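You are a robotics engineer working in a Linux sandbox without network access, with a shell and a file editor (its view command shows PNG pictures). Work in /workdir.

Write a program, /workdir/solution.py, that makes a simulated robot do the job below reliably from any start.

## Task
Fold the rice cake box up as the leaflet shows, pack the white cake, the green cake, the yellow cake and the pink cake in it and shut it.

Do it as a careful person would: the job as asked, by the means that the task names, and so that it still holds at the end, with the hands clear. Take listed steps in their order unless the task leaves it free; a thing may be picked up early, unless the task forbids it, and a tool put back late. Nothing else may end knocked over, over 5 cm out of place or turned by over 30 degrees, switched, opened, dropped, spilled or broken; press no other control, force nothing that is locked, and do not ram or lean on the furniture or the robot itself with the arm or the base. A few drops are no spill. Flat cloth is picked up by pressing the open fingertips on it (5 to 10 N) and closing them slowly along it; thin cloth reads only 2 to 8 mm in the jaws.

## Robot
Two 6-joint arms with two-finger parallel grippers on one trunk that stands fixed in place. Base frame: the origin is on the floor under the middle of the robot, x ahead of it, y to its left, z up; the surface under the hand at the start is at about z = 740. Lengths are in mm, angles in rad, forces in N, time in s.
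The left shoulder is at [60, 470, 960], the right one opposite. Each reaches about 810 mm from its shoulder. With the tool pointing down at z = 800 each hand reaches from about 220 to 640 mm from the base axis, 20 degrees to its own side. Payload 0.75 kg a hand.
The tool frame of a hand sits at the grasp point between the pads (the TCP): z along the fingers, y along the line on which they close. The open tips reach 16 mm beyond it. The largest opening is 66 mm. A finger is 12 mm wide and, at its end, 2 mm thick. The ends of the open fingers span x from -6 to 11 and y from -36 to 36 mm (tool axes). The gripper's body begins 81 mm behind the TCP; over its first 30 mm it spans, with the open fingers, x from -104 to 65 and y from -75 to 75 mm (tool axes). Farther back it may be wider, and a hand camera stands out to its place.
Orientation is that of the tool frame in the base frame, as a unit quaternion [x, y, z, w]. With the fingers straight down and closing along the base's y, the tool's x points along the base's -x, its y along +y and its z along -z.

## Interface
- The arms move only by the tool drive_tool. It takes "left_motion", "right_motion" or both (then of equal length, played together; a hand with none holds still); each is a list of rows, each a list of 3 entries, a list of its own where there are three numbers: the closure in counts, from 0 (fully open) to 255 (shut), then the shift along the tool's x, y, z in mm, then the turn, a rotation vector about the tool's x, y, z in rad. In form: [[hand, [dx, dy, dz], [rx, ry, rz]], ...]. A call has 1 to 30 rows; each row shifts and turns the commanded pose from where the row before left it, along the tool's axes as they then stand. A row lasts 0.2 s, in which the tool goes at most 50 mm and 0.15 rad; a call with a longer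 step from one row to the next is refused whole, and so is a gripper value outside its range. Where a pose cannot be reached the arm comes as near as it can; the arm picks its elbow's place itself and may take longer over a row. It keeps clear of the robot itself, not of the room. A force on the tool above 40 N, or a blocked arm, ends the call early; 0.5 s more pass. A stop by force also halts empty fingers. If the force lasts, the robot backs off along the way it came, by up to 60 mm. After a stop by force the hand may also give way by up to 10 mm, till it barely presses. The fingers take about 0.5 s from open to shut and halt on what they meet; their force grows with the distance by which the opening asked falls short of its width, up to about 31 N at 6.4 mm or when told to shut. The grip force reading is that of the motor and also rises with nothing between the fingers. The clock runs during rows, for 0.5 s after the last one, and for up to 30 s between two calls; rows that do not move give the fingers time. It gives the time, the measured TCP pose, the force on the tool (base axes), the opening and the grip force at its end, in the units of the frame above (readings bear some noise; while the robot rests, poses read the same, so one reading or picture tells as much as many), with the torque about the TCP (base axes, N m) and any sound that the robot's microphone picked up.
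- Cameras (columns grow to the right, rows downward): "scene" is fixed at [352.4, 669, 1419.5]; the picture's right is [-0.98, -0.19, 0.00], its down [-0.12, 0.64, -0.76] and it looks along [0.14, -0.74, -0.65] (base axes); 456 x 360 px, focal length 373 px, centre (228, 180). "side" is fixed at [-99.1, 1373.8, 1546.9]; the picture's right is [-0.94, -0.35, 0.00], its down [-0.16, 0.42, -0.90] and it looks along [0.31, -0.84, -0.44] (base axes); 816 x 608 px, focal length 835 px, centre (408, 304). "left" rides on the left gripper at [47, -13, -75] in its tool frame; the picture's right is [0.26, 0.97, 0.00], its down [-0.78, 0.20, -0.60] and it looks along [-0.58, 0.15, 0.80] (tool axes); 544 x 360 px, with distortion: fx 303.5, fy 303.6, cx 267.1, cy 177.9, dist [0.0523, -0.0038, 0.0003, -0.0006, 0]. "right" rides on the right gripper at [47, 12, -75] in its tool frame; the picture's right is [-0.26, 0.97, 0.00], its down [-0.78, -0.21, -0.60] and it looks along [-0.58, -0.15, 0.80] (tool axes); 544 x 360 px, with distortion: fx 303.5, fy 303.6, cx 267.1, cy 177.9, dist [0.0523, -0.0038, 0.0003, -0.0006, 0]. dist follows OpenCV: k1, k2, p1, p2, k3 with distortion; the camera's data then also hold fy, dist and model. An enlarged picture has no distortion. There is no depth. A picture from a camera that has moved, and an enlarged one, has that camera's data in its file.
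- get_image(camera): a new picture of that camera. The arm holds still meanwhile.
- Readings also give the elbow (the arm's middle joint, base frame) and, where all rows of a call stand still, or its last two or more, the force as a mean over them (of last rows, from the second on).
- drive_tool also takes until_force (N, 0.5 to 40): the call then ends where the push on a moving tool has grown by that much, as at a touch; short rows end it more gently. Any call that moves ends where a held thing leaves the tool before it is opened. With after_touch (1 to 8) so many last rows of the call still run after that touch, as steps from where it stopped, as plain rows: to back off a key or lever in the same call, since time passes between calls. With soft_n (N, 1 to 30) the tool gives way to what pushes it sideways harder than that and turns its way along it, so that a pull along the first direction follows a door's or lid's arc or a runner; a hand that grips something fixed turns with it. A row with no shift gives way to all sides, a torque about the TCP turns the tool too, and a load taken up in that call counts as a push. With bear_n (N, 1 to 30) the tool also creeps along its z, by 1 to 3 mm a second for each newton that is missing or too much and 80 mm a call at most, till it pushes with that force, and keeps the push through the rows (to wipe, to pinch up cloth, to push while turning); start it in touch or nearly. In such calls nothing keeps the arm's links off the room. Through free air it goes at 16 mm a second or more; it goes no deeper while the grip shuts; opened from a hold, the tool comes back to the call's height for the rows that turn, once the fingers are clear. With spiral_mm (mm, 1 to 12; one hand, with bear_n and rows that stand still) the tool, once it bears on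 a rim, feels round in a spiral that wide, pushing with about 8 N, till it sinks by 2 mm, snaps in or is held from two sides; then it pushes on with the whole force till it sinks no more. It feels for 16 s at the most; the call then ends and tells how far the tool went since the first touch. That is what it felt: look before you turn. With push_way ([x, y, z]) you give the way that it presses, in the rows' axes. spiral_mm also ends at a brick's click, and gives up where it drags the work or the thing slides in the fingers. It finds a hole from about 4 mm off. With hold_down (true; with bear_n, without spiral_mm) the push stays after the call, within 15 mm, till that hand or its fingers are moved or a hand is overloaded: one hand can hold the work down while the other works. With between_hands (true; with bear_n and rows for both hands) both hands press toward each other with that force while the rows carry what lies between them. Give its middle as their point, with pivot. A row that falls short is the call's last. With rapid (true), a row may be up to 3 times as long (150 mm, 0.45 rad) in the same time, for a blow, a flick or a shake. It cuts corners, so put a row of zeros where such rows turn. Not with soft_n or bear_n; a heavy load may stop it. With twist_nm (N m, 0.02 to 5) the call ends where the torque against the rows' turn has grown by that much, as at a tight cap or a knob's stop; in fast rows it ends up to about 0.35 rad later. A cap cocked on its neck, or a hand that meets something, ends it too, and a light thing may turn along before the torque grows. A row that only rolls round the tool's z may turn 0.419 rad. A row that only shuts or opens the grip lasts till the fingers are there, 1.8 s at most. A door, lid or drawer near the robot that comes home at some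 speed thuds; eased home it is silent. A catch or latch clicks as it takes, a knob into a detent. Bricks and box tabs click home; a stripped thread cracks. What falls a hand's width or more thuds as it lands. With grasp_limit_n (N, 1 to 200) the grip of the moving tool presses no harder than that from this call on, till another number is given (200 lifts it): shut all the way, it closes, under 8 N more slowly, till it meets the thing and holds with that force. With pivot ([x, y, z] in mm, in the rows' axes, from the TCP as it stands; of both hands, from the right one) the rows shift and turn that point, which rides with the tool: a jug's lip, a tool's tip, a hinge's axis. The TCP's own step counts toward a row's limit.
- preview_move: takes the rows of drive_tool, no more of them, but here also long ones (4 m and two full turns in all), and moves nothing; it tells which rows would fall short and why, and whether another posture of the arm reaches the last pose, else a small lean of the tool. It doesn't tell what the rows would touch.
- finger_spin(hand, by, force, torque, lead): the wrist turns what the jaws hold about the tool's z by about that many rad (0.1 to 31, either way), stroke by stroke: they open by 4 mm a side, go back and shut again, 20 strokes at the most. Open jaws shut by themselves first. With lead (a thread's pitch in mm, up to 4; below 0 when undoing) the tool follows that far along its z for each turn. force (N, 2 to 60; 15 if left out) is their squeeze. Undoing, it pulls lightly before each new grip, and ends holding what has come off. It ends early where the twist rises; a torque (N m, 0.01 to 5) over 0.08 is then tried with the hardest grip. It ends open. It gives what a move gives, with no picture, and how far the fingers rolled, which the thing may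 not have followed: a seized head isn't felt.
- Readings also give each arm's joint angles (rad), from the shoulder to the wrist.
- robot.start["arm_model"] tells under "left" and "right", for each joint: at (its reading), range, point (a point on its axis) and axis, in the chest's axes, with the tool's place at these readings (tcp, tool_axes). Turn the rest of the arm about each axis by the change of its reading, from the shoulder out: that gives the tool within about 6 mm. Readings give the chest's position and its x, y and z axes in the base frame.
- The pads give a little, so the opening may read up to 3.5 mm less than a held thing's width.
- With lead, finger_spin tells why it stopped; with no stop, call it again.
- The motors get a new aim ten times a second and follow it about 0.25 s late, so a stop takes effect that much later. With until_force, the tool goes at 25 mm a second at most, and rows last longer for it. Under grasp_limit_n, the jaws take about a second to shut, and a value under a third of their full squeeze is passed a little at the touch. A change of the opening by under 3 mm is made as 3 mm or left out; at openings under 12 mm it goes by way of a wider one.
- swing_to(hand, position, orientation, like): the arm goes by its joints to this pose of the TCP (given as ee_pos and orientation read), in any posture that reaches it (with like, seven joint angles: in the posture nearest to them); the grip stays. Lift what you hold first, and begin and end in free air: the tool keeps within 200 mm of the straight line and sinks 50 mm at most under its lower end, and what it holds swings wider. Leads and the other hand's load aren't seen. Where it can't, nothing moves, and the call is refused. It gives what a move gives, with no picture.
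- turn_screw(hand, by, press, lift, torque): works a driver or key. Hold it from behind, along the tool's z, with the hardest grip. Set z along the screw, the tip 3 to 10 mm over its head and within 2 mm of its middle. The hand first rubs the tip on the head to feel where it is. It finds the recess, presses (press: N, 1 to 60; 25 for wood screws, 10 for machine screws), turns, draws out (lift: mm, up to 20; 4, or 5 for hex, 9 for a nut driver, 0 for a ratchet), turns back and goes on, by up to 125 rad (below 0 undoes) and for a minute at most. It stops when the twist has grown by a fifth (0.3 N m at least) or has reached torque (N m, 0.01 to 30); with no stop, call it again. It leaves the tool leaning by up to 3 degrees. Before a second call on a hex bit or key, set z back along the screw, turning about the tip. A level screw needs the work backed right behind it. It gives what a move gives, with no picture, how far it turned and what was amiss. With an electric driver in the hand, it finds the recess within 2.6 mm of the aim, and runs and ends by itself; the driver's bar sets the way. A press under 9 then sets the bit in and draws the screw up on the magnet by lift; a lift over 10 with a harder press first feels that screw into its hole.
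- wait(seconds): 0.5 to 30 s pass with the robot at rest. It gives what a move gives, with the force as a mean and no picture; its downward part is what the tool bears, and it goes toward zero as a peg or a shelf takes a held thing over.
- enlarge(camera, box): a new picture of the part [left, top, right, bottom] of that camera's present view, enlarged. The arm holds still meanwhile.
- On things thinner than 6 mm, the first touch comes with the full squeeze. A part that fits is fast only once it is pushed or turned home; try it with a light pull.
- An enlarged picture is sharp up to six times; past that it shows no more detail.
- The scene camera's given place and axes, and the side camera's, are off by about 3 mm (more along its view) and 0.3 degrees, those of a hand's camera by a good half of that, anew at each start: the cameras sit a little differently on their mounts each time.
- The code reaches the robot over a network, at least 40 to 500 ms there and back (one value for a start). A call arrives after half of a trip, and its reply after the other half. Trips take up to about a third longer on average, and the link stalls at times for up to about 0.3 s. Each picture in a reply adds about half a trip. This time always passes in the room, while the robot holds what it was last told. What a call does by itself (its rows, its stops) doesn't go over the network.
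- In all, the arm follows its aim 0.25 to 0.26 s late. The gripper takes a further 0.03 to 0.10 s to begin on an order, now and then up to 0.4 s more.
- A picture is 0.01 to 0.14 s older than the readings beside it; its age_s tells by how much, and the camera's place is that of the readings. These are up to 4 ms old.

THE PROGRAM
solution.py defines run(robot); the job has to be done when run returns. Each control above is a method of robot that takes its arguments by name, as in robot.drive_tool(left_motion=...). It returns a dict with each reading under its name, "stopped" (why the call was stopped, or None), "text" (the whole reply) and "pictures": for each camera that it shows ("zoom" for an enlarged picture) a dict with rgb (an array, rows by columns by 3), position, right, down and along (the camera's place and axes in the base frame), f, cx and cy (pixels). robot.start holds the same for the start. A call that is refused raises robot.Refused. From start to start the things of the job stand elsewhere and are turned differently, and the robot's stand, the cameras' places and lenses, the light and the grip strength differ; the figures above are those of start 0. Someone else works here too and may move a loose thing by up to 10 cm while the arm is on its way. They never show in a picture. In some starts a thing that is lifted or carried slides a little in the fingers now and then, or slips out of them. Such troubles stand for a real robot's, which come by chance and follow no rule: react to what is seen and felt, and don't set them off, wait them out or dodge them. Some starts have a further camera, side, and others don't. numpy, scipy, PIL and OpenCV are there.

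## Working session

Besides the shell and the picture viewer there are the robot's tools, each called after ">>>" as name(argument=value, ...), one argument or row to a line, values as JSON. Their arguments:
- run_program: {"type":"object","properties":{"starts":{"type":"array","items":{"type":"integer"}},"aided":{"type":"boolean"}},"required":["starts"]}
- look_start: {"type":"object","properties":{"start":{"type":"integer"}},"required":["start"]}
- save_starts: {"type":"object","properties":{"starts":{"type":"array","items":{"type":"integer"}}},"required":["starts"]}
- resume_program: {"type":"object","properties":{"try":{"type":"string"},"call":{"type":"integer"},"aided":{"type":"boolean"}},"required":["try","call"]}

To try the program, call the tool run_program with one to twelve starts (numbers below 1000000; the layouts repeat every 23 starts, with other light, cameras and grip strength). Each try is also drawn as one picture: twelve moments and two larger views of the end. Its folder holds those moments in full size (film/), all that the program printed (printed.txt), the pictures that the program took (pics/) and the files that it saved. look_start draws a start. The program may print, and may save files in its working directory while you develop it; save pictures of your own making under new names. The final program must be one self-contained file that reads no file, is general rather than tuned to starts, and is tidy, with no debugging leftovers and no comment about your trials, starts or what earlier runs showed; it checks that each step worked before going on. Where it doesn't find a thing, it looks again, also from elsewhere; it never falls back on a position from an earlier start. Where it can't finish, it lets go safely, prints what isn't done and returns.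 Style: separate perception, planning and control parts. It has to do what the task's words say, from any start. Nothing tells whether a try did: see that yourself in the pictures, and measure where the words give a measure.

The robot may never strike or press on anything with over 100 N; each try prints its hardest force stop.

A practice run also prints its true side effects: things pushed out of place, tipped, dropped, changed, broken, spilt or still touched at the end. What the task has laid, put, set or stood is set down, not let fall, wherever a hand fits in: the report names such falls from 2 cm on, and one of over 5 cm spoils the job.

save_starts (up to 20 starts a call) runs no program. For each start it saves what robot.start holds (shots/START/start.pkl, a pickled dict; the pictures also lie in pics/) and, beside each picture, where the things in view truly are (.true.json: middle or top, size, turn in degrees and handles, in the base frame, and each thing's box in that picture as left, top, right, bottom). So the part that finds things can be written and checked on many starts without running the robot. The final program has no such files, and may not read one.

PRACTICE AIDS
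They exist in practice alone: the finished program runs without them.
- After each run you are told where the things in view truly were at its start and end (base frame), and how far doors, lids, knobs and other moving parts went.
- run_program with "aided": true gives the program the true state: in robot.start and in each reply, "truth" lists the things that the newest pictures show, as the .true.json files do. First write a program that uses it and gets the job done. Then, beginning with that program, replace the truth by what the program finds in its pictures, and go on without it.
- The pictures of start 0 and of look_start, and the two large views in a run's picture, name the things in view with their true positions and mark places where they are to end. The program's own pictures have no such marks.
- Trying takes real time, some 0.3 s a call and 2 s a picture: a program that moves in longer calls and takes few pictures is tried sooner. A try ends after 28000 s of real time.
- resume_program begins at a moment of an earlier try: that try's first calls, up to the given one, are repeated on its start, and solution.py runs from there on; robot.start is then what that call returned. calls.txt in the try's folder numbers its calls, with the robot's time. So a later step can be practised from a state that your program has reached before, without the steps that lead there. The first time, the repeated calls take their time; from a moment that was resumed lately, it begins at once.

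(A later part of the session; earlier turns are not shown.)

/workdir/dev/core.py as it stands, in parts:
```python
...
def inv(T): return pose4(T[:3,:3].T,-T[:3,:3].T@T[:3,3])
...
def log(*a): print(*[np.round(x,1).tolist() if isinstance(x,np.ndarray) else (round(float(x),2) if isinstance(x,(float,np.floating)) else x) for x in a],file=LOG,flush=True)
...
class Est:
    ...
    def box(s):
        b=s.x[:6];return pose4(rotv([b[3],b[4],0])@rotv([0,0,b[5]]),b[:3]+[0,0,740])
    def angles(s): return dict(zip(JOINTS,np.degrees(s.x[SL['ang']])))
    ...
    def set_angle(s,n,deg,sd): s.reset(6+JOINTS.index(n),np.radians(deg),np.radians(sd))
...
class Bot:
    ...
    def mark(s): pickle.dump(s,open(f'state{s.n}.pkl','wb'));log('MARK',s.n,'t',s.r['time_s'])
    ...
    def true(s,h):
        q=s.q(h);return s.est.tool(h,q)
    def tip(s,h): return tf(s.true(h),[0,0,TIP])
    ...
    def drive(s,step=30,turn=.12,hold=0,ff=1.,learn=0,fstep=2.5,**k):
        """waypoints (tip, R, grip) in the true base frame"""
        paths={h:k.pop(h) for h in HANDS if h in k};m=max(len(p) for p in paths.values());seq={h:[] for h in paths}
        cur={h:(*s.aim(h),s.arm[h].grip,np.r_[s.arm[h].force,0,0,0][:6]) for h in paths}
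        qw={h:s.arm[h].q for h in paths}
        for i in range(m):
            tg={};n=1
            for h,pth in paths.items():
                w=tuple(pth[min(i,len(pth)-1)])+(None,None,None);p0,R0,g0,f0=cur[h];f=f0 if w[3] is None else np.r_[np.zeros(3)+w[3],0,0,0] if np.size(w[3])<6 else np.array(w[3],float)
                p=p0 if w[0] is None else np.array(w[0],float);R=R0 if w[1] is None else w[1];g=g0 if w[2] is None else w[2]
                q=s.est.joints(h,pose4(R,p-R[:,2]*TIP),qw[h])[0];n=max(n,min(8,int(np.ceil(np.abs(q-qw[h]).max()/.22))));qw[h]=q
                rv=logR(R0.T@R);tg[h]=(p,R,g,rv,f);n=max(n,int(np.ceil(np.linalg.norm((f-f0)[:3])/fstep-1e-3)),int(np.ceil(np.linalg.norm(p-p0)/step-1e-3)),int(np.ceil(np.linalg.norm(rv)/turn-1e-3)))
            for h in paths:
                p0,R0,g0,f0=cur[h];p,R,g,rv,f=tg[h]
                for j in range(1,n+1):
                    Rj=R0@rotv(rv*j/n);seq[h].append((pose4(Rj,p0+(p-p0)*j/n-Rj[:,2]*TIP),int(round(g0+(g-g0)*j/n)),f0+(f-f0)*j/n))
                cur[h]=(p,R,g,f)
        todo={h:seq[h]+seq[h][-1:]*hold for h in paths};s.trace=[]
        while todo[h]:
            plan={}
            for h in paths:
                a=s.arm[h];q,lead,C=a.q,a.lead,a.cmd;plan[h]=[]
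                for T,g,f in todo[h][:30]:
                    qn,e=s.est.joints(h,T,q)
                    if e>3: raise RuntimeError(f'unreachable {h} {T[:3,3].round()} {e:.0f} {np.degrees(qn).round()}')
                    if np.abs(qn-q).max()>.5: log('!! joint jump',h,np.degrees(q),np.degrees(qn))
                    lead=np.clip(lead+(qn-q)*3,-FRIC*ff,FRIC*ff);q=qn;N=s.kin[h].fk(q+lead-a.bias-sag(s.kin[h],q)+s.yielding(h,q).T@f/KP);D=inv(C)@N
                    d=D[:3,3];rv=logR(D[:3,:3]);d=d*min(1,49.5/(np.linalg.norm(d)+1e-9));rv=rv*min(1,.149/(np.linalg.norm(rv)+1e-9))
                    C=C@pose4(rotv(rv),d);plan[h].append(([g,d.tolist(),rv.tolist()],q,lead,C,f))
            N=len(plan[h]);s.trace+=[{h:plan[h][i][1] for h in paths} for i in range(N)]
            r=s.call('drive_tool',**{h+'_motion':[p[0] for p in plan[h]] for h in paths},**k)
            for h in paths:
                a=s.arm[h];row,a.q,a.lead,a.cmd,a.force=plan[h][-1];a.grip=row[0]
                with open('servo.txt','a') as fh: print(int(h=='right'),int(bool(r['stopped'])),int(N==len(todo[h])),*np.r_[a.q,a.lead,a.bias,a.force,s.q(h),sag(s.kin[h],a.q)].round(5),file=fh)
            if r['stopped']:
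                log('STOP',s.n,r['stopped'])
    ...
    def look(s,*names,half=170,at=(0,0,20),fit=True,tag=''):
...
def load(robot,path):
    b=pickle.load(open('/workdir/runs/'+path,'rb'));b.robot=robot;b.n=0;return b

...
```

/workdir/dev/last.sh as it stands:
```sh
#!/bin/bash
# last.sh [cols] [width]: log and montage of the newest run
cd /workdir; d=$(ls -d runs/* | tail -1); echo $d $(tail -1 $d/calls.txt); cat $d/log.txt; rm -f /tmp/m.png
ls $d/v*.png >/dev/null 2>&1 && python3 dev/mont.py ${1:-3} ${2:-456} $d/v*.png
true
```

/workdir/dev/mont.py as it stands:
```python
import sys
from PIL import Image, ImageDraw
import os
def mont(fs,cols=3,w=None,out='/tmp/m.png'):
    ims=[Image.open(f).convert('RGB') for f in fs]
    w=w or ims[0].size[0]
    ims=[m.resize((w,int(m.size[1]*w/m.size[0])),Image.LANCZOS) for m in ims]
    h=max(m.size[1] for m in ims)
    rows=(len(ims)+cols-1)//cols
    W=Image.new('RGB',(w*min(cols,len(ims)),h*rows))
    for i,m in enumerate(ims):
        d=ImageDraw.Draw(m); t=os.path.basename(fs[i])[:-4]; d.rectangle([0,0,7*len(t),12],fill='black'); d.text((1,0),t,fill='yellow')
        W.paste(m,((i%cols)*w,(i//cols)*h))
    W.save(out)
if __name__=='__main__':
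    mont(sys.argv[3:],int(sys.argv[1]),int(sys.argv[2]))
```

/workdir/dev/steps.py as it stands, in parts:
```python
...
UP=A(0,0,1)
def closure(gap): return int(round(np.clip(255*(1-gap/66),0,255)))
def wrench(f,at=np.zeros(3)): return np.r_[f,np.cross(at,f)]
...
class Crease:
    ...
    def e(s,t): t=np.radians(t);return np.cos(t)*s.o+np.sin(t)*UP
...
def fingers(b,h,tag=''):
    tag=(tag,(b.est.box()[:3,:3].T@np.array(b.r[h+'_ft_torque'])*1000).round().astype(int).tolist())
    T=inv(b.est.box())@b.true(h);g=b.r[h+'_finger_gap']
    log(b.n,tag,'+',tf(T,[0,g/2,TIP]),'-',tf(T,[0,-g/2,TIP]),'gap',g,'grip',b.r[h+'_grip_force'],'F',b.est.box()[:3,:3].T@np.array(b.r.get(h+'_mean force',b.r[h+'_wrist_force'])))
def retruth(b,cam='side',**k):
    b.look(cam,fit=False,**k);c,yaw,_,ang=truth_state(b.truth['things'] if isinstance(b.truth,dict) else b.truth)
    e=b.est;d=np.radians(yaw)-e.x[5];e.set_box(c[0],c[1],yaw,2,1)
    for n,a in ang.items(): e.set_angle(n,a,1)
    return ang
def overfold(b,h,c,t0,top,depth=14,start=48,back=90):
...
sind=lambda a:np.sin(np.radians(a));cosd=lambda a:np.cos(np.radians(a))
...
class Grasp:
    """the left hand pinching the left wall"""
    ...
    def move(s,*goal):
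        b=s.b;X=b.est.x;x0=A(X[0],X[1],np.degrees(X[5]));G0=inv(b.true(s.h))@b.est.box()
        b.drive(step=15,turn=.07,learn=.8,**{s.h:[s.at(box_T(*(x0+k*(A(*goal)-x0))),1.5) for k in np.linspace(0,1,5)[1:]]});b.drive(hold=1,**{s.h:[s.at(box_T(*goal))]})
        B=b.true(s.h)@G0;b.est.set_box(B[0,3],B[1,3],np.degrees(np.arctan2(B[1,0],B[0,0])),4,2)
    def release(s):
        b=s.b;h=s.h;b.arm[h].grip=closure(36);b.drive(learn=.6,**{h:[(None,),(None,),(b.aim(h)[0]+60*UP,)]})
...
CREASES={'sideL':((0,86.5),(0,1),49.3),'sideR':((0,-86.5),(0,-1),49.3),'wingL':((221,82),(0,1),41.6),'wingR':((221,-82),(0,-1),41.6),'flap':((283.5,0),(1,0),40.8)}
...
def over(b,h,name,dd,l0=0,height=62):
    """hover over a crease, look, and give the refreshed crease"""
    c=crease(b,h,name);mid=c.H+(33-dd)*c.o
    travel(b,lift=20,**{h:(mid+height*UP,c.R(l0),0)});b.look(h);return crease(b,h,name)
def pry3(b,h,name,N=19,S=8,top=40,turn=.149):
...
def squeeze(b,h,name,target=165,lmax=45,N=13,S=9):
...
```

```bash
cd /workdir
python3 - <<'E'
s=open('dev/steps.py').read()
s=s.replace("    for n,a in ang.items(): e.set_angle(n,a,1)\n    return ang","    for n,a in ang.items(): e.set_angle(n,a,1)\n    return e.angles()")
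open('dev/steps.py','w').write(s)
E
cat > solution.py <<'E'
import sys; sys.path.insert(0,'/workdir/dev')
from steps import *
def run(robot):
    b=load(robot,'038_start1/state112.pkl');e=b.est;h='left'
    see=lambda:retruth(b,'scene',half=260,at=(100,0,0))
    G=Grasp(b,u=35);G.move(345,172,45);G.release()
    for n in('wingR','flap'):
        for k in range(4):
            t=see()[n];b.mark()
            if t>(86 if n!='flap' else 60): break
            pry3(b,h,n) if t<15 else squeeze(b,h,n,165 if n!='flap' else 140)
    see();b.mark()
E
python3 dev/dry.py | sort | uniq
```

```text
 dry ok
```

>>> resume_program(
  try="038_start1",
  call=387,
  aided=true,
)

```text
start 1: the program ran to its end; ended at 774 s after 83 calls; force stops 0; side effects: shorts basket was pushed out of place; picture: runs/040_start1/film.png
truly, at the start (base frame, mm): rice cake box middle [379.0, 185.0, 741.0], turned -81.0 degrees; white cake middle [490.0, -224.0, 767.0], turned 96.0 degrees; rice cake box inside top [380.0, 185.0, 743.0], turned -81.0 degrees; green cake middle [477.0, -129.0, 767.0], turned 104.0 degrees; yellow cake middle [395.0, -237.0, 767.0], turned 92.0 degrees; pink cake middle [381.0, -142.0, 767.0], turned 100.0 degrees; cake board middle [436.0, -183.0, 746.0], turned 98.0 degrees; rice cake box right front ear middle [290.0, 59.0, 741.0], turned to -0.0 degrees (shut 90.0, open 0.0); rice cake box wall top middle [246.0, 164.0, 741.0], turned to -0.0 degrees (shut 90.0, open 0.0); rice cake box front wall middle [274.0, 169.0, 741.0], turned to -0.0 degrees (shut 90.0, open 0.0); rice cake box inner wall middle [219.0, 160.0, 741.0], turned to -0.0 degrees (shut 90.0, open 0.0); rice cake box right side middle [396.0, 75.0, 741.0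], turned to 0.0 degrees (shut 90.0, open 0.0); rice cake box left front ear middle [255.0, 278.0, 741.0], turned to -0.0 degrees (shut 90.0, open 0.0); rice cake box left side middle [362.0, 295.0, 741.0], turned to 0.0 degrees (shut 90.0, open 0.0); rice cake box right back ear middle [500.0, 92.0, 741.0], turned to 0.0 degrees (shut 90.0, open 0.0); rice cake box back wall middle [484.0, 202.0, 741.0], turned to -0.0 degrees (shut 90.0, open 0.0)
truly, at the end (base frame, mm): rice cake box middle [347.0, 183.0, 742.0], turned -43.0 degrees; white cake middle [490.0, -224.0, 767.0], turned 96.0 degrees; rice cake box inside top [348.0, 184.0, 743.0], turned -43.0 degrees; green cake middle [477.0, -129.0, 767.0], turned 104.0 degrees; yellow cake middle [395.0, -237.0, 767.0], turned 92.0 degrees; pink cake middle [381.0, -142.0, 767.0], turned 100.0 degrees; rice cake box lid flap middle [554.0, 405.0, 742.0], turned to 0.5 degrees (shut 90.0, open 0.0); rice cake box lid middle [488.0, 334.0, 741.0], turned to 0.0 degrees (shut 90.0, open 0.0); rice cake box left lid wing middle [430.0, 392.0, 760.0], turned to 90.7 degrees (shut 90.0, open 0.0); rice cake box right lid wing middle [563.0, 269.0, 747.0], turned to 18.3 degrees (shut 90.0, open 0.0); rice cake box back wall middle [419.0, 260.0, 742.0], turned to -0.0 degrees (shut 90.0, open 0.0); blue shorts middle [543.0, 600.0, 777.0], its own corners (two of the hem, then the upper outer ends) [[535.0, 555.0, 745.0], [670.0, 575.0, 745.0], [656.0, 678.0, 750.0], [506.0, 692.0, 746.0]], the middle of its top edge [618.0, 625.0, 745.0], 18% lying open; rice cake box right back ear middle [447.0, 203.0, 767.0], turned to 79.7 degrees (shut 90.0, open 0.0); rice cake box left back ear middle [359.0, 282.0, 766.0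], turned to 83.1 degrees (shut 90.0, open 0.0); washing basket middle [568.0, 611.0, 780.0], turned 3.0 degrees; cake board middle [436.0, -183.0, 746.0], turned 98.0 degrees
truly, parts that move: rice cake box right front ear turns from 90 (shut) to 0 (open) degrees: -0 at the start, -0 to -0 on the way, -0 at the end; rice cake box wall top turns from 90 (shut) to 0 (open) degrees: -0 at the start, -0 to 79.2 on the way, 79.2 at the end; rice cake box front wall turns from 90 (shut) to 0 (open) degrees: -0 at the start, -0 to 89.5 on the way, 89.5 at the end; rice cake box inner wall turns from 90 (shut) to 0 (open) degrees: -0 at the start, -0 to 99.8 on the way, 99.8 at the end; rice cake box right side turns from 90 (shut) to 0 (open) degrees: 0 at the start, 0 to 88.7 on the way, 88.7 at the end; rice cake box left front ear turns from 90 (shut) to 0 (open) degrees: -0 at the start, -0 to -0 on the way, -0 at the end; rice cake box left side turns from 90 (shut) to 0 (open) degrees: 0 at the start, 0 to 90.5 on the way, 90.5 at the end; rice cake box right back ear turns from 90 (shut) to 0 (open) degrees: 0 at the start, 0 to 79.8 on the way, 79.7 at the end
```

```bash
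cd /workdir; dev/last.sh 5 300 | sed -E 's/(front|top|inner|side.|.ear.)=[-0-9()]* ?//g' | grep -v "joint jump\|'inl'"
```

```text
runs/040_start1 470 773.9 s enlarge
5 ('pinched', [128, 39, -70]) + [37.4, 87.6, 24.8] - [37.4, 85.7, 24.8] gap 1.9 grip 32.7 F [-1.4, -5.6, -4.7]
9  TRUE [350.0, 174.0, 742.0] 45.0 0 wingL=91
MARK 9 t 646.2
14 ('pressed', [-685, -179, -200]) + [222.0, -69.2, 2.7] - [222.5, -133.6, -0.8] gap 64.5 grip 0.0 F [-4.6, 15.1, 21.9]
15 ('shut (56)', [226, 1, -90]) + [222.4, -73.4, 2.2] - [222.8, -123.5, -0.2] gap 50.2 grip 7.8 F [3.9, -6.8, 11.4]
16 ('pried (gap 51)', [14, -14, 0]) + [216.5, -85.1, 7.4] - [215.9, -102.8, 22.4] gap 23.1 grip 0.1 F [1.9, -2.9, -2.3]
18  TRUE [351.0, 172.0, 742.0] 44.0 0 wingL=91 wingR=6
MARK 18 t 662.9
23 ('pressed', [-702, -228, -30]) + [221.1, -70.0, 3.5] - [221.4, -134.8, 0.8] gap 64.9 grip 0.0 F [-5.7, 12.0, 23.8]
24 ('shut (56)', [457, 103, -30]) + [220.3, -70.7, 2.0] - [220.6, -124.0, -0.2] gap 53.3 grip 9.1 F [0.7, -5.0, 15.1]
25 ('pried (gap 51)', [20, 36, 0]) + [226.3, -79.3, 10.9] - [226.1, -86.5, 16.9] gap 9.4 grip 0.0 F [1.3, -2.2, 1.2]
27  TRUE [351.0, 173.0, 742.0] 44.0 0 wingL=91 wingR=18
MARK 27 t 679.0
33 ('d=18 L=45 ge=9', [-51, 48, 80]) + [219.7, -68.7, 3.4] - [219.4, -75.2, 9.9] gap 9.2 grip 0.1 F [-0.1, -3.3, 6.8]
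34 ('clamp', [-106, 19, 30]) + [219.0, -69.2, 2.2] - [219.0, -69.2, 2.2] gap 0.0 grip 25.7 F [-0.1, -3.1, 5.5]
35  TRUE [350.0, 173.0, 742.0] 44.0 0 wingL=91 wingR=18
37  TRUE [349.0, 174.0, 742.0] 45.0 0 flap=1 wingL=91 wingR=18
MARK 37 t 696.8
43 ('d=18 L=45 ge=9', [-21, 78, 50]) + [219.4, -66.7, 3.3] - [219.2, -73.7, 10.3] gap 9.9 grip 0.0 F [0.9, -4.2, 9.0]
44 ('clamp', [-99, 142, -30]) + [219.7, -66.6, 3.3] - [219.7, -66.6, 3.3] gap 0.0 grip 9.1 F [0.2, -3.2, 6.5]
45  TRUE [344.0, 177.0, 742.0] 45.0 0 flap=1 wingL=91 wingR=18
47  TRUE [344.0, 178.0, 742.0] 46.0 0 flap=1 wingL=91 wingR=18
MARK 47 t 714.6
52 ('pressed', [93, 366, 150]) + [336.0, 1.8, 0.4] - [270.8, 2.1, 3.1] gap 65.3 grip 0.1 F [3.1, -5.4, 20.6]
53 ('shut (55)', [19, 226, -100]) + [324.0, 2.0, 1.7] - [271.6, 2.3, 3.3] gap 52.5 grip 7.1 F [4.1, -5.4, 12.2]
54 ('pried (gap 50)', [51, 63, -70]) + [291.9, 4.6, 19.6] - [272.5, 3.4, 4.5] gap 24.6 grip 0.0 F [1.6, -1.9, 6.1]
56  TRUE [344.0, 178.0, 742.0] 47.0 0 wingL=91 wingR=18
MARK 56 t 731.7
61 ('pressed', [-39, 722, 150]) + [335.2, -2.5, 0.1] - [269.4, -1.1, 2.6] gap 65.9 grip 0.0 F [-4.2, 3.6, 25.0]
62 ('shut (55)', [54, 494, 20]) + [323.8, -2.4, 1.1] - [269.4, -1.2, 2.9] gap 54.4 grip 5.7 F [2.9, -5.9, 16.6]
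63 ('pried (gap 50)', [77, 239, 0]) + [290.8, 1.9, 19.8] - [271.0, 1.0, 4.3] gap 25.2 grip 0.1 F [2.9, -3.8, 4.7]
65  TRUE [344.0, 180.0, 742.0] 47.0 0 flap=1 wingL=91 wingR=18
MARK 65 t 745.1
70 ('pressed', [77, -38, 190]) + [333.5, 0.5, 0.1] - [268.1, 1.7, 2.9] gap 65.5 grip 0.2 F [-3.1, 2.0, 23.1]
71 ('shut (55)', [-140, 266, -100]) + [324.5, 1.2, 0.8] - [268.7, 1.8, 2.8] gap 55.9 grip 7.3 F [0.9, -1.8, 13.1]
72 ('pried (gap 50)', [14, -15, -10]) + [290.6, 3.0, 17.7] - [273.6, 2.0, 4.2] gap 21.8 grip 0.1 F [1.0, -0.6, 5.5]
74  TRUE [346.0, 182.0, 742.0] 47.0 0 wingL=91 wingR=18
MARK 74 t 759.4
79 ('pressed', [90, 400, 240]) + [333.7, 0.4, -0.4] - [268.7, 1.1, 2.4] gap 65.1 grip 0.1 F [0.1, -1.7, 24.6]
80 ('shut (55)', [141, 420, -50]) + [323.8, 0.9, 0.6] - [269.8, 1.5, 2.4] gap 54.0 grip 8.2 F [3.3, -3.0, 16.5]
81 ('pried (gap 50)', [153, -76, -30]) + [286.1, 3.1, 15.4] - [271.6, 2.4, 3.9] gap 18.5 grip 0.0 F [3.6, -1.7, 6.0]
83  TRUE [347.0, 183.0, 742.0] 47.0 0 wingL=91 wingR=18
MARK 83 t 773.6
```

```bash
cd /workdir; python3 - <<'E'
s=open('dev/core.py').read()
s=s.replace("d=d*min(1,49.5/(np.linalg.norm(d)+1e-9));rv=rv*min(1,.149/(np.linalg.norm(rv)+1e-9))","m=3 if k.get('rapid') else 1;d=d*min(1,49.5*m/(np.linalg.norm(d)+1e-9));rv=rv*min(1,.149*m/(np.linalg.norm(rv)+1e-9))")
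s=s.replace("np.abs(q-qw[h]).max()/.22","np.abs(q-qw[h]).max()/(.7 if k.get('rapid') else .22)")
open('dev/core.py','w').write(s)
E
cat >> dev/steps.py <<'E'
def pry4(b,h,name,N=24,S=18,top=36,rows=2,l0=-3.1,k0=.4,wait=1):
    r=CREASES[name][2];d=min(66-r-6,18);c=over(b,h,name,d,l0);a=c.H-d*c.o+1.5*UP;mid=a+33*c.e(l0)
    b.drive(learn=.8,**{h:[(mid+12*UP,c.R(l0))]});b.drive(learn=.8,**{h:[(mid+8*UP,)]})
    gap=lambda l:c.r*np.sqrt(1-((3+d*sind(l))/c.r)**2)+d*cosd(l)
    pose=lambda l,g,n=N,k=1:(a+gap(l)/2*c.e(l),c.R(l),g,wrench(-n*UP,-k*gap(l)/2*c.e(l)))
    b.drive(step=4,fstep=5,**{h:[(mid,),(mid,None,None,wrench(-N*UP,-13*c.o))]})
    b.arm[h].grip=255;b.drive(hold=2,grasp_limit_n=8,**{h:[pose(l0,255,N,k0)]});g0=b.r[h+'_finger_gap']
    if g0>r:
        b.drive(turn=.45,step=100,fstep=30,grasp_limit_n=S,rapid=rows<5,**{h:[pose(l0,255,N,k0)]*wait+[pose(l,255,np.interp(l,(15,top),(N,12))) for l in np.linspace(l0,top,rows+1)[1:]]})
    log(f'{name} N={N} S={S} rows={rows} gap0 {g0} ({gap(l0):.0f}) end',b.r[h+'_finger_gap'],f'({gap(top):.0f})',b.r[h+'_grip_force'])
    p,R=b.tip(h),b.true(h)[:3,:3];g=b.arm[h].grip=closure(b.r[h+'_finger_gap']+3)
    b.drive(fstep=8,turn=.149,**{h:[(p+3*UP,R,g,0),(p+25*UP,),(p+60*UP+10*c.o,c.R(10),0)]})
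E
cat > solution.py <<'E'
import sys; sys.path.insert(0,'/workdir/dev')
from steps import *
def run(robot):
    b=load(robot,'038_start1/state112.pkl');e=b.est;h='left'
    see=lambda:retruth(b,'scene',half=260,at=(100,0,0))
    G=Grasp(b,u=35);G.move(345,172,45);G.release();see()
    for n in('flap','wingR'):
        for k in (dict(S=10,rows=2),dict(S=18,rows=5),dict(S=18,rows=2),dict(S=30,rows=2)):
            pry4(b,h,n,**k)
            if see()[n]>10: break
E
python3 dev/dry.py | sort | uniq
```

```text
 dry ok
!! joint jump left [14.5, 40.5, 89.0, -16.6, 45.8, -12.5] [22.7, 39.6, 97.3, -49.7, 44.4, 22.3]
!! joint jump left [15.2, 40.1, 92.2, 31.8, 28.2, 41.5] [13.1, 38.2, 100.4, 67.1, 20.9, 5.4]
!! joint jump left [20.6, 57.3, 55.1, 3.1, 71.8, 69.7] [17.3, 43.9, 82.0, 15.5, 41.1, 58.2]
```

>>> resume_program(
  try="038_start1",
  call=387,
  aided=true,
)

```text
start 1: the program ran to its end; ended at 707 s after 45 calls; force stops 0; side effects: shorts basket was pushed out of place; picture: runs/041_start1/film.png
truly, at the start (base frame, mm): rice cake box middle [379.0, 185.0, 741.0], turned -81.0 degrees; white cake middle [490.0, -224.0, 767.0], turned 96.0 degrees; rice cake box inside top [380.0, 185.0, 743.0], turned -81.0 degrees; green cake middle [477.0, -129.0, 767.0], turned 104.0 degrees; yellow cake middle [395.0, -237.0, 767.0], turned 92.0 degrees; pink cake middle [381.0, -142.0, 767.0], turned 100.0 degrees; cake board middle [436.0, -183.0, 746.0], turned 98.0 degrees; rice cake box right front ear middle [290.0, 59.0, 741.0], turned to -0.0 degrees (shut 90.0, open 0.0); rice cake box wall top middle [246.0, 164.0, 741.0], turned to -0.0 degrees (shut 90.0, open 0.0); rice cake box front wall middle [274.0, 169.0, 741.0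], turned to -0.0 degrees (shut 90.0, open 0.0); rice cake box inner wall middle [219.0, 160.0, 741.0], turned to -0.0 degrees (shut 90.0, open 0.0); rice cake box right side middle [396.0, 75.0, 741.0], turned to 0.0 degrees (shut 90.0, open 0.0); rice cake box left front ear middle [255.0, 278.0, 741.0], turned to -0.0 degrees (shut 90.0, open 0.0); rice cake box left side middle [362.0, 295.0, 741.0], turned to 0.0 degrees (shut 90.0, open 0.0); rice cake box right back ear middle [500.0, 92.0, 741.0], turned to 0.0 degrees (shut 90.0, open 0.0); rice cake box back wall middle [484.0, 202.0, 741.0], turned to -0.0 degrees (shut 90.0, open 0.0)
truly, at the end (base frame, mm): rice cake box middle [340.0, 175.0, 742.0], turned -46.0 degrees; white cake middle [490.0, -224.0, 767.0], turned 96.0 degrees; rice cake box inside top [341.0, 176.0, 743.0], turned -46.0 degrees; green cake middle [477.0, -129.0, 767.0], turned 104.0 degrees; yellow cake middle [395.0, -237.0, 767.0], turned 92.0 degrees; pink cake middle [381.0, -142.0, 767.0], turned 100.0 degrees; rice cake box right lid wing middle [561.0, 249.0, 747.0], turned to 16.5 degrees (shut 90.0, open 0.0); rice cake box lid middle [489.0, 319.0, 741.0], turned to 0.0 degrees (shut 90.0, open 0.0); rice cake box lid flap middle [558.0, 386.0, 746.0], turned to 13.7 degrees (shut 90.0, open 0.0); rice cake box right back ear middle [441.0, 190.0, 767.0], turned to 79.7 degrees (shut 90.0, open 0.0); rice cake box back wall middle [416.0, 249.0, 742.0], turned to -0.0 degrees (shut 90.0, open 0.0); rice cake box left lid wing middle [434.0, 380.0, 760.0], turned to 90.9 degrees (shut 90.0, open 0.0); rice cake box left back ear middle [357.0, 274.0, 766.0], turned to 83.0 degrees (shut 90.0, open 0.0); rice cake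 box right side middle [400.0, 112.0, 766.0], turned to 88.7 degrees (shut 90.0, open 0.0); cake board middle [436.0, -183.0, 746.0], turned 98.0 degrees; rice cake box left side middle [280.0, 237.0, 766.0], turned to 90.5 degrees (shut 90.0, open 0.0)
truly, parts that move: rice cake box right front ear turns from 90 (shut) to 0 (open) degrees: -0 at the start, -0 to -0 on the way, -0 at the end; rice cake box wall top turns from 90 (shut) to 0 (open) degrees: -0 at the start, -0 to 79.2 on the way, 79.2 at the end; rice cake box front wall turns from 90 (shut) to 0 (open) degrees: -0 at the start, -0 to 89.5 on the way, 89.5 at the end; rice cake box inner wall turns from 90 (shut) to 0 (open) degrees: -0 at the start, -0 to 99.8 on the way, 99.8 at the end; rice cake box right side turns from 90 (shut) to 0 (open) degrees: 0 at the start, 0 to 88.7 on the way, 88.7 at the end; rice cake box left front ear turns from 90 (shut) to 0 (open) degrees: -0 at the start, -0 to -0 on the way, -0 at the end; rice cake box left side turns from 90 (shut) to 0 (open) degrees: 0 at the start, 0 to 90.5 on the way, 90.5 at the end; rice cake box right back ear turns from 90 (shut) to 0 (open) degrees: 0 at the start, 0 to 79.8 on the way, 79.7 at the end
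```

```bash
cd /workdir; dev/last.sh 5 300 | sed -E 's/(front|top|inner|side.|.ear.)=[-0-9()]* ?//g' | grep -v "joint jump\|'inl'"
```

```text
runs/041_start1 432 707.2 s enlarge
5 ('pinched', [84, 95, -70]) + [36.4, 87.0, 25.4] - [36.4, 85.1, 25.4] gap 1.9 grip 32.8 F [-2.4, -4.8, -2.1]
9  TRUE [350.0, 175.0, 742.0] 45.0 0 wingL=91
flap N=24 S=10 rows=2 gap0 58.6 (59) end 37.4 (53) 0.0
18  TRUE [349.0, 173.0, 742.0] 45.0 0 flap=1 wingL=91 wingR=4
flap N=24 S=18 rows=5 gap0 58.2 (59) end 0.0 (53) 25.0
27  TRUE [352.0, 175.0, 742.0] 45.0 0 flap=3 wingL=91 wingR=4
flap N=24 S=18 rows=2 gap0 57.5 (59) end 30.4 (53) 0.0
36  TRUE [347.0, 165.0, 742.0] 46.0 0 flap=14 wingL=91 wingR=4
wingR N=24 S=10 rows=2 gap0 55.2 (60) end 13.4 (54) 0.0
45  TRUE [340.0, 175.0, 742.0] 44.0 0 flap=14 wingL=91 wingR=16
```

```bash
cd /workdir; cat >> dev/steps.py <<'E'
def pry5(b,h,name,N=24,top=36,rows=5,l0=-3.1,k0=.4,over0=5,over1=11):
    r=CREASES[name][2];d=min(66-r-6,18);c=over(b,h,name,d,l0);a=c.H-d*c.o+1.5*UP;mid=a+33*c.e(l0)
    b.drive(learn=.8,**{h:[(mid+12*UP,c.R(l0))]});b.drive(learn=.8,**{h:[(mid+8*UP,)]})
    gap=lambda l:c.r*np.sqrt(1-((3+d*sind(l))/c.r)**2)+d*cosd(l)
    pose=lambda l,g,n=N,k=1:(a+gap(l)/2*c.e(l),c.R(l),g,wrench(-n*UP,-k*gap(l)/2*c.e(l)))
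    b.drive(step=4,fstep=5,**{h:[(mid,),(mid,None,None,wrench(-N*UP,-13*c.o))]})
    b.arm[h].grip=255;b.drive(hold=2,grasp_limit_n=8,**{h:[pose(l0,255,N,k0)]});g0=b.r[h+'_finger_gap']
    if g0>r:
        G=lambda l:closure(g0+gap(l)-gap(l0)-np.interp(l,(l0,top),(over0,over1)));b.arm[h].grip=G(l0)
        b.drive(turn=.45,step=100,fstep=30,grasp_limit_n=200,rapid=rows<5,**{h:[pose(l0,G(l0),N,k0)]+[pose(l,G(l),np.interp(l,(15,top),(N,16))) for l in np.linspace(l0,top,rows+1)[1:]]})
        log(f'{name} N={N} rows={rows} gap0 {g0} ({gap(l0):.0f}) end',b.r[h+'_finger_gap'],f'(asked {66*(1-G(top)/255):.0f})',b.r[h+'_grip_force']);fingers(b,h)
        b.look('side',at=tf(inv(b.est.box()),c.H),half=70,fit=False)
    p,R=b.tip(h),b.true(h)[:3,:3];g=b.arm[h].grip=closure(b.r[h+'_finger_gap']+3)
    b.drive(fstep=8,turn=.149,**{h:[(p+3*UP,R,g,0),(p+25*UP,),(p+60*UP+10*c.o,c.R(10),0)]})
E
cat > solution.py <<'E'
import sys; sys.path.insert(0,'/workdir/dev')
from steps import *
def run(robot):
    b=load(robot,'038_start1/state112.pkl');e=b.est;h='left'
    see=lambda:retruth(b,'scene',half=260,at=(100,0,0))
    G=Grasp(b,u=35);G.move(345,172,45);G.release();see()
    for n in('flap','wingR'):
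        for k in (dict(rows=5),dict(rows=3)):
            pry5(b,h,n,**k)
            if see()[n]>10: break
E
python3 dev/dry.py | sort | uniq
```

```text
 dry ok
```

>>> resume_program(
  try="038_start1",
  call=387,
  aided=true,
)

```text
start 1: the program ran to its end; ended at 697 s after 39 calls; force stops 0; side effects: shorts basket was pushed out of place; picture: runs/042_start1/film.png
truly, at the start (base frame, mm): rice cake box middle [379.0, 185.0, 741.0], turned -81.0 degrees; white cake middle [490.0, -224.0, 767.0], turned 96.0 degrees; rice cake box inside top [380.0, 185.0, 743.0], turned -81.0 degrees; green cake middle [477.0, -129.0, 767.0], turned 104.0 degrees; yellow cake middle [395.0, -237.0, 767.0], turned 92.0 degrees; pink cake middle [381.0, -142.0, 767.0], turned 100.0 degrees; cake board middle [436.0, -183.0, 746.0], turned 98.0 degrees; rice cake box right front ear middle [290.0, 59.0, 741.0], turned to -0.0 degrees (shut 90.0, open 0.0); rice cake box wall top middle [246.0, 164.0, 741.0], turned to -0.0 degrees (shut 90.0, open 0.0); rice cake box front wall middle [274.0, 169.0, 741.0], turned to -0.0 degrees (shut 90.0, open 0.0); rice cake box inner wall middle [219.0, 160.0, 741.0], turned to -0.0 degrees (shut 90.0, open 0.0); rice cake box right side middle [396.0, 75.0, 741.0], turned to 0.0 degrees (shut 90.0, open 0.0); rice cake box left front ear middle [255.0, 278.0, 741.0], turned to -0.0 degrees (shut 90.0, open 0.0); rice cake box left side middle [362.0, 295.0, 741.0], turned to 0.0 degrees (shut 90.0, open 0.0); rice cake box right back ear middle [500.0, 92.0, 741.0], turned to 0.0 degrees (shut 90.0, open 0.0); rice cake box back wall middle [484.0, 202.0, 741.0], turned to -0.0 degrees (shut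 90.0, open 0.0)
truly, at the end (base frame, mm): rice cake box middle [327.0, 173.0, 742.0], turned -46.0 degrees; white cake middle [490.0, -224.0, 767.0], turned 96.0 degrees; green cake middle [477.0, -129.0, 767.0], turned 104.0 degrees; yellow cake middle [395.0, -237.0, 767.0], turned 92.0 degrees; pink cake middle [381.0, -142.0, 767.0], turned 100.0 degrees; rice cake box right lid wing middle [548.0, 248.0, 746.0], turned to 12.5 degrees (shut 90.0, open 0.0); rice cake box lid middle [476.0, 318.0, 741.0], turned to 0.0 degrees (shut 90.0, open 0.0); rice cake box lid flap middle [545.0, 385.0, 742.0], turned to 0.5 degrees (shut 90.0, open 0.0); rice cake box right back ear middle [429.0, 188.0, 767.0], turned to 79.6 degrees (shut 90.0, open 0.0); rice cake box back wall middle [403.0, 247.0, 742.0], turned to -0.0 degrees (shut 90.0, open 0.0); rice cake box left lid wing middle [421.0, 378.0, 760.0], turned to 90.9 degrees (shut 90.0, open 0.0); rice cake box left back ear middle [345.0, 272.0, 766.0], turned to 82.9 degrees (shut 90.0, open 0.0); rice cake box right side middle [388.0, 111.0, 766.0], turned to 88.7 degrees (shut 90.0, open 0.0); cake board middle [436.0, -183.0, 746.0], turned 98.0 degrees; rice cake box wall top middle [271.0, 118.0, 791.0], turned to 79.2 degrees (shut 90.0, open 0.0); rice cake box left side middle [267.0, 235.0, 766.0], turned to 90.4 degrees (shut 90.0, open 0.0)
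truly, parts that move: rice cake box right front ear turns from 90 (shut) to 0 (open) degrees: -0 at the start, -0 to -0 on the way, -0 at the end; rice cake box wall top turns from 90 (shut) to 0 (open) degrees: -0 at the start, -0 to 79.2 on the way, 79.2 at the end; rice cake box front wall turns from 90 (shut) to 0 (open) degrees: -0 at the start, -0 to 89.5 on the way, 89.5 at the end; rice cake box inner wall turns from 90 (shut) to 0 (open) degrees: -0 at the start, -0 to 99.8 on the way, 99.8 at the end; rice cake box right side turns from 90 (shut) to 0 (open) degrees: 0 at the start, 0 to 88.7 on the way, 88.7 at the end; rice cake box left front ear turns from 90 (shut) to 0 (open) degrees: -0 at the start, -0 to -0 on the way, -0 at the end; rice cake box left side turns from 90 (shut) to 0 (open) degrees: 0 at the start, 0 to 90.5 on the way, 90.4 at the end; rice cake box right back ear turns from 90 (shut) to 0 (open) degrees: 0 at the start, 0 to 79.8 on the way, 79.6 at the end
```

```bash
cd /workdir; dev/last.sh 5 300 | sed -E 's/(front|top|inner|side.|.ear.)=[-0-9()]* ?//g' | grep -v "joint jump\|'inl'"
```

```text
runs/042_start1 426 696.3 s enlarge
5 ('pinched', [81, 139, -60]) + [35.2, 87.2, 25.7] - [35.2, 85.3, 25.7] gap 1.9 grip 32.7 F [-1.7, -5.4, -3.8]
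9  TRUE [353.0, 173.0, 742.0] 45.0 0 wingL=91
flap N=24 rows=5 gap0 57.3 (59) end 39.7 (asked 41) 0.1
16 ('', [99, 85, -50]) + [300.7, 5.2, 25.1] - [267.6, 1.4, 3.5] gap 39.7 grip 0.1 F [5.4, -1.6, 13.3]
17  TRUE [349.0, 168.0, 742.0] 45.0 0 wingL=91 wingR=4
19  TRUE [349.0, 168.0, 741.0] 45.0 0 wingL=91 wingR=4
flap N=24 rows=3 gap0 59.6 (59) end 41.8 (asked 43) 0.1
26 ('', [35, 35, -10]) + [303.0, 5.8, 26.9] - [267.8, 2.3, 4.6] gap 41.8 grip 0.1 F [5.3, -4.3, 9.7]
27  TRUE [342.0, 161.0, 742.0] 46.0 0 wingL=91 wingR=4
29  TRUE [342.0, 161.0, 742.0] 46.0 0 wingL=91 wingR=4
wingR N=24 rows=5 gap0 56.7 (60) end 40.1 (asked 40) 0.0
36 ('', [107, 119, -20]) + [219.3, -67.0, 3.4] - [217.3, -99.8, 26.3] gap 40.1 grip 0.0 F [2.2, -4.0, 6.2]
37  TRUE [329.0, 173.0, 742.0] 44.0 0 wingL=91 wingR=12
39  TRUE [327.0, 173.0, 742.0] 44.0 0 wingL=91 wingR=12
```

```bash
cd /workdir; ls; ls dev; wc -l dev/*.py; cat solution.py
```

```text
dev
pics
runs
shots
solution.py
start0
__pycache__
base.py
boxm.py
cal1.py
cal2.py
core.py
dry.py
fric.py
kin.py
last.sh
mont.py
steps.py
top.py
   67 dev/base.py
  132 dev/boxm.py
   36 dev/cal1.py
   32 dev/cal2.py
  304 dev/core.py
   20 dev/dry.py
   23 dev/fric.py
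   29 dev/kin.py
   16 dev/mont.py
  288 dev/steps.py
   15 dev/top.py
  962 total
import sys; sys.path.insert(0,'/workdir/dev')
from steps import *
def run(robot):
    b=load(robot,'038_start1/state112.pkl');e=b.est;h='left'
    see=lambda:retruth(b,'scene',half=260,at=(100,0,0))
    G=Grasp(b,u=35);G.move(345,172,45);G.release();see()
    for n in('flap','wingR'):
        for k in (dict(rows=5),dict(rows=3)):
            pry5(b,h,n,**k)
            if see()[n]>10: break
```

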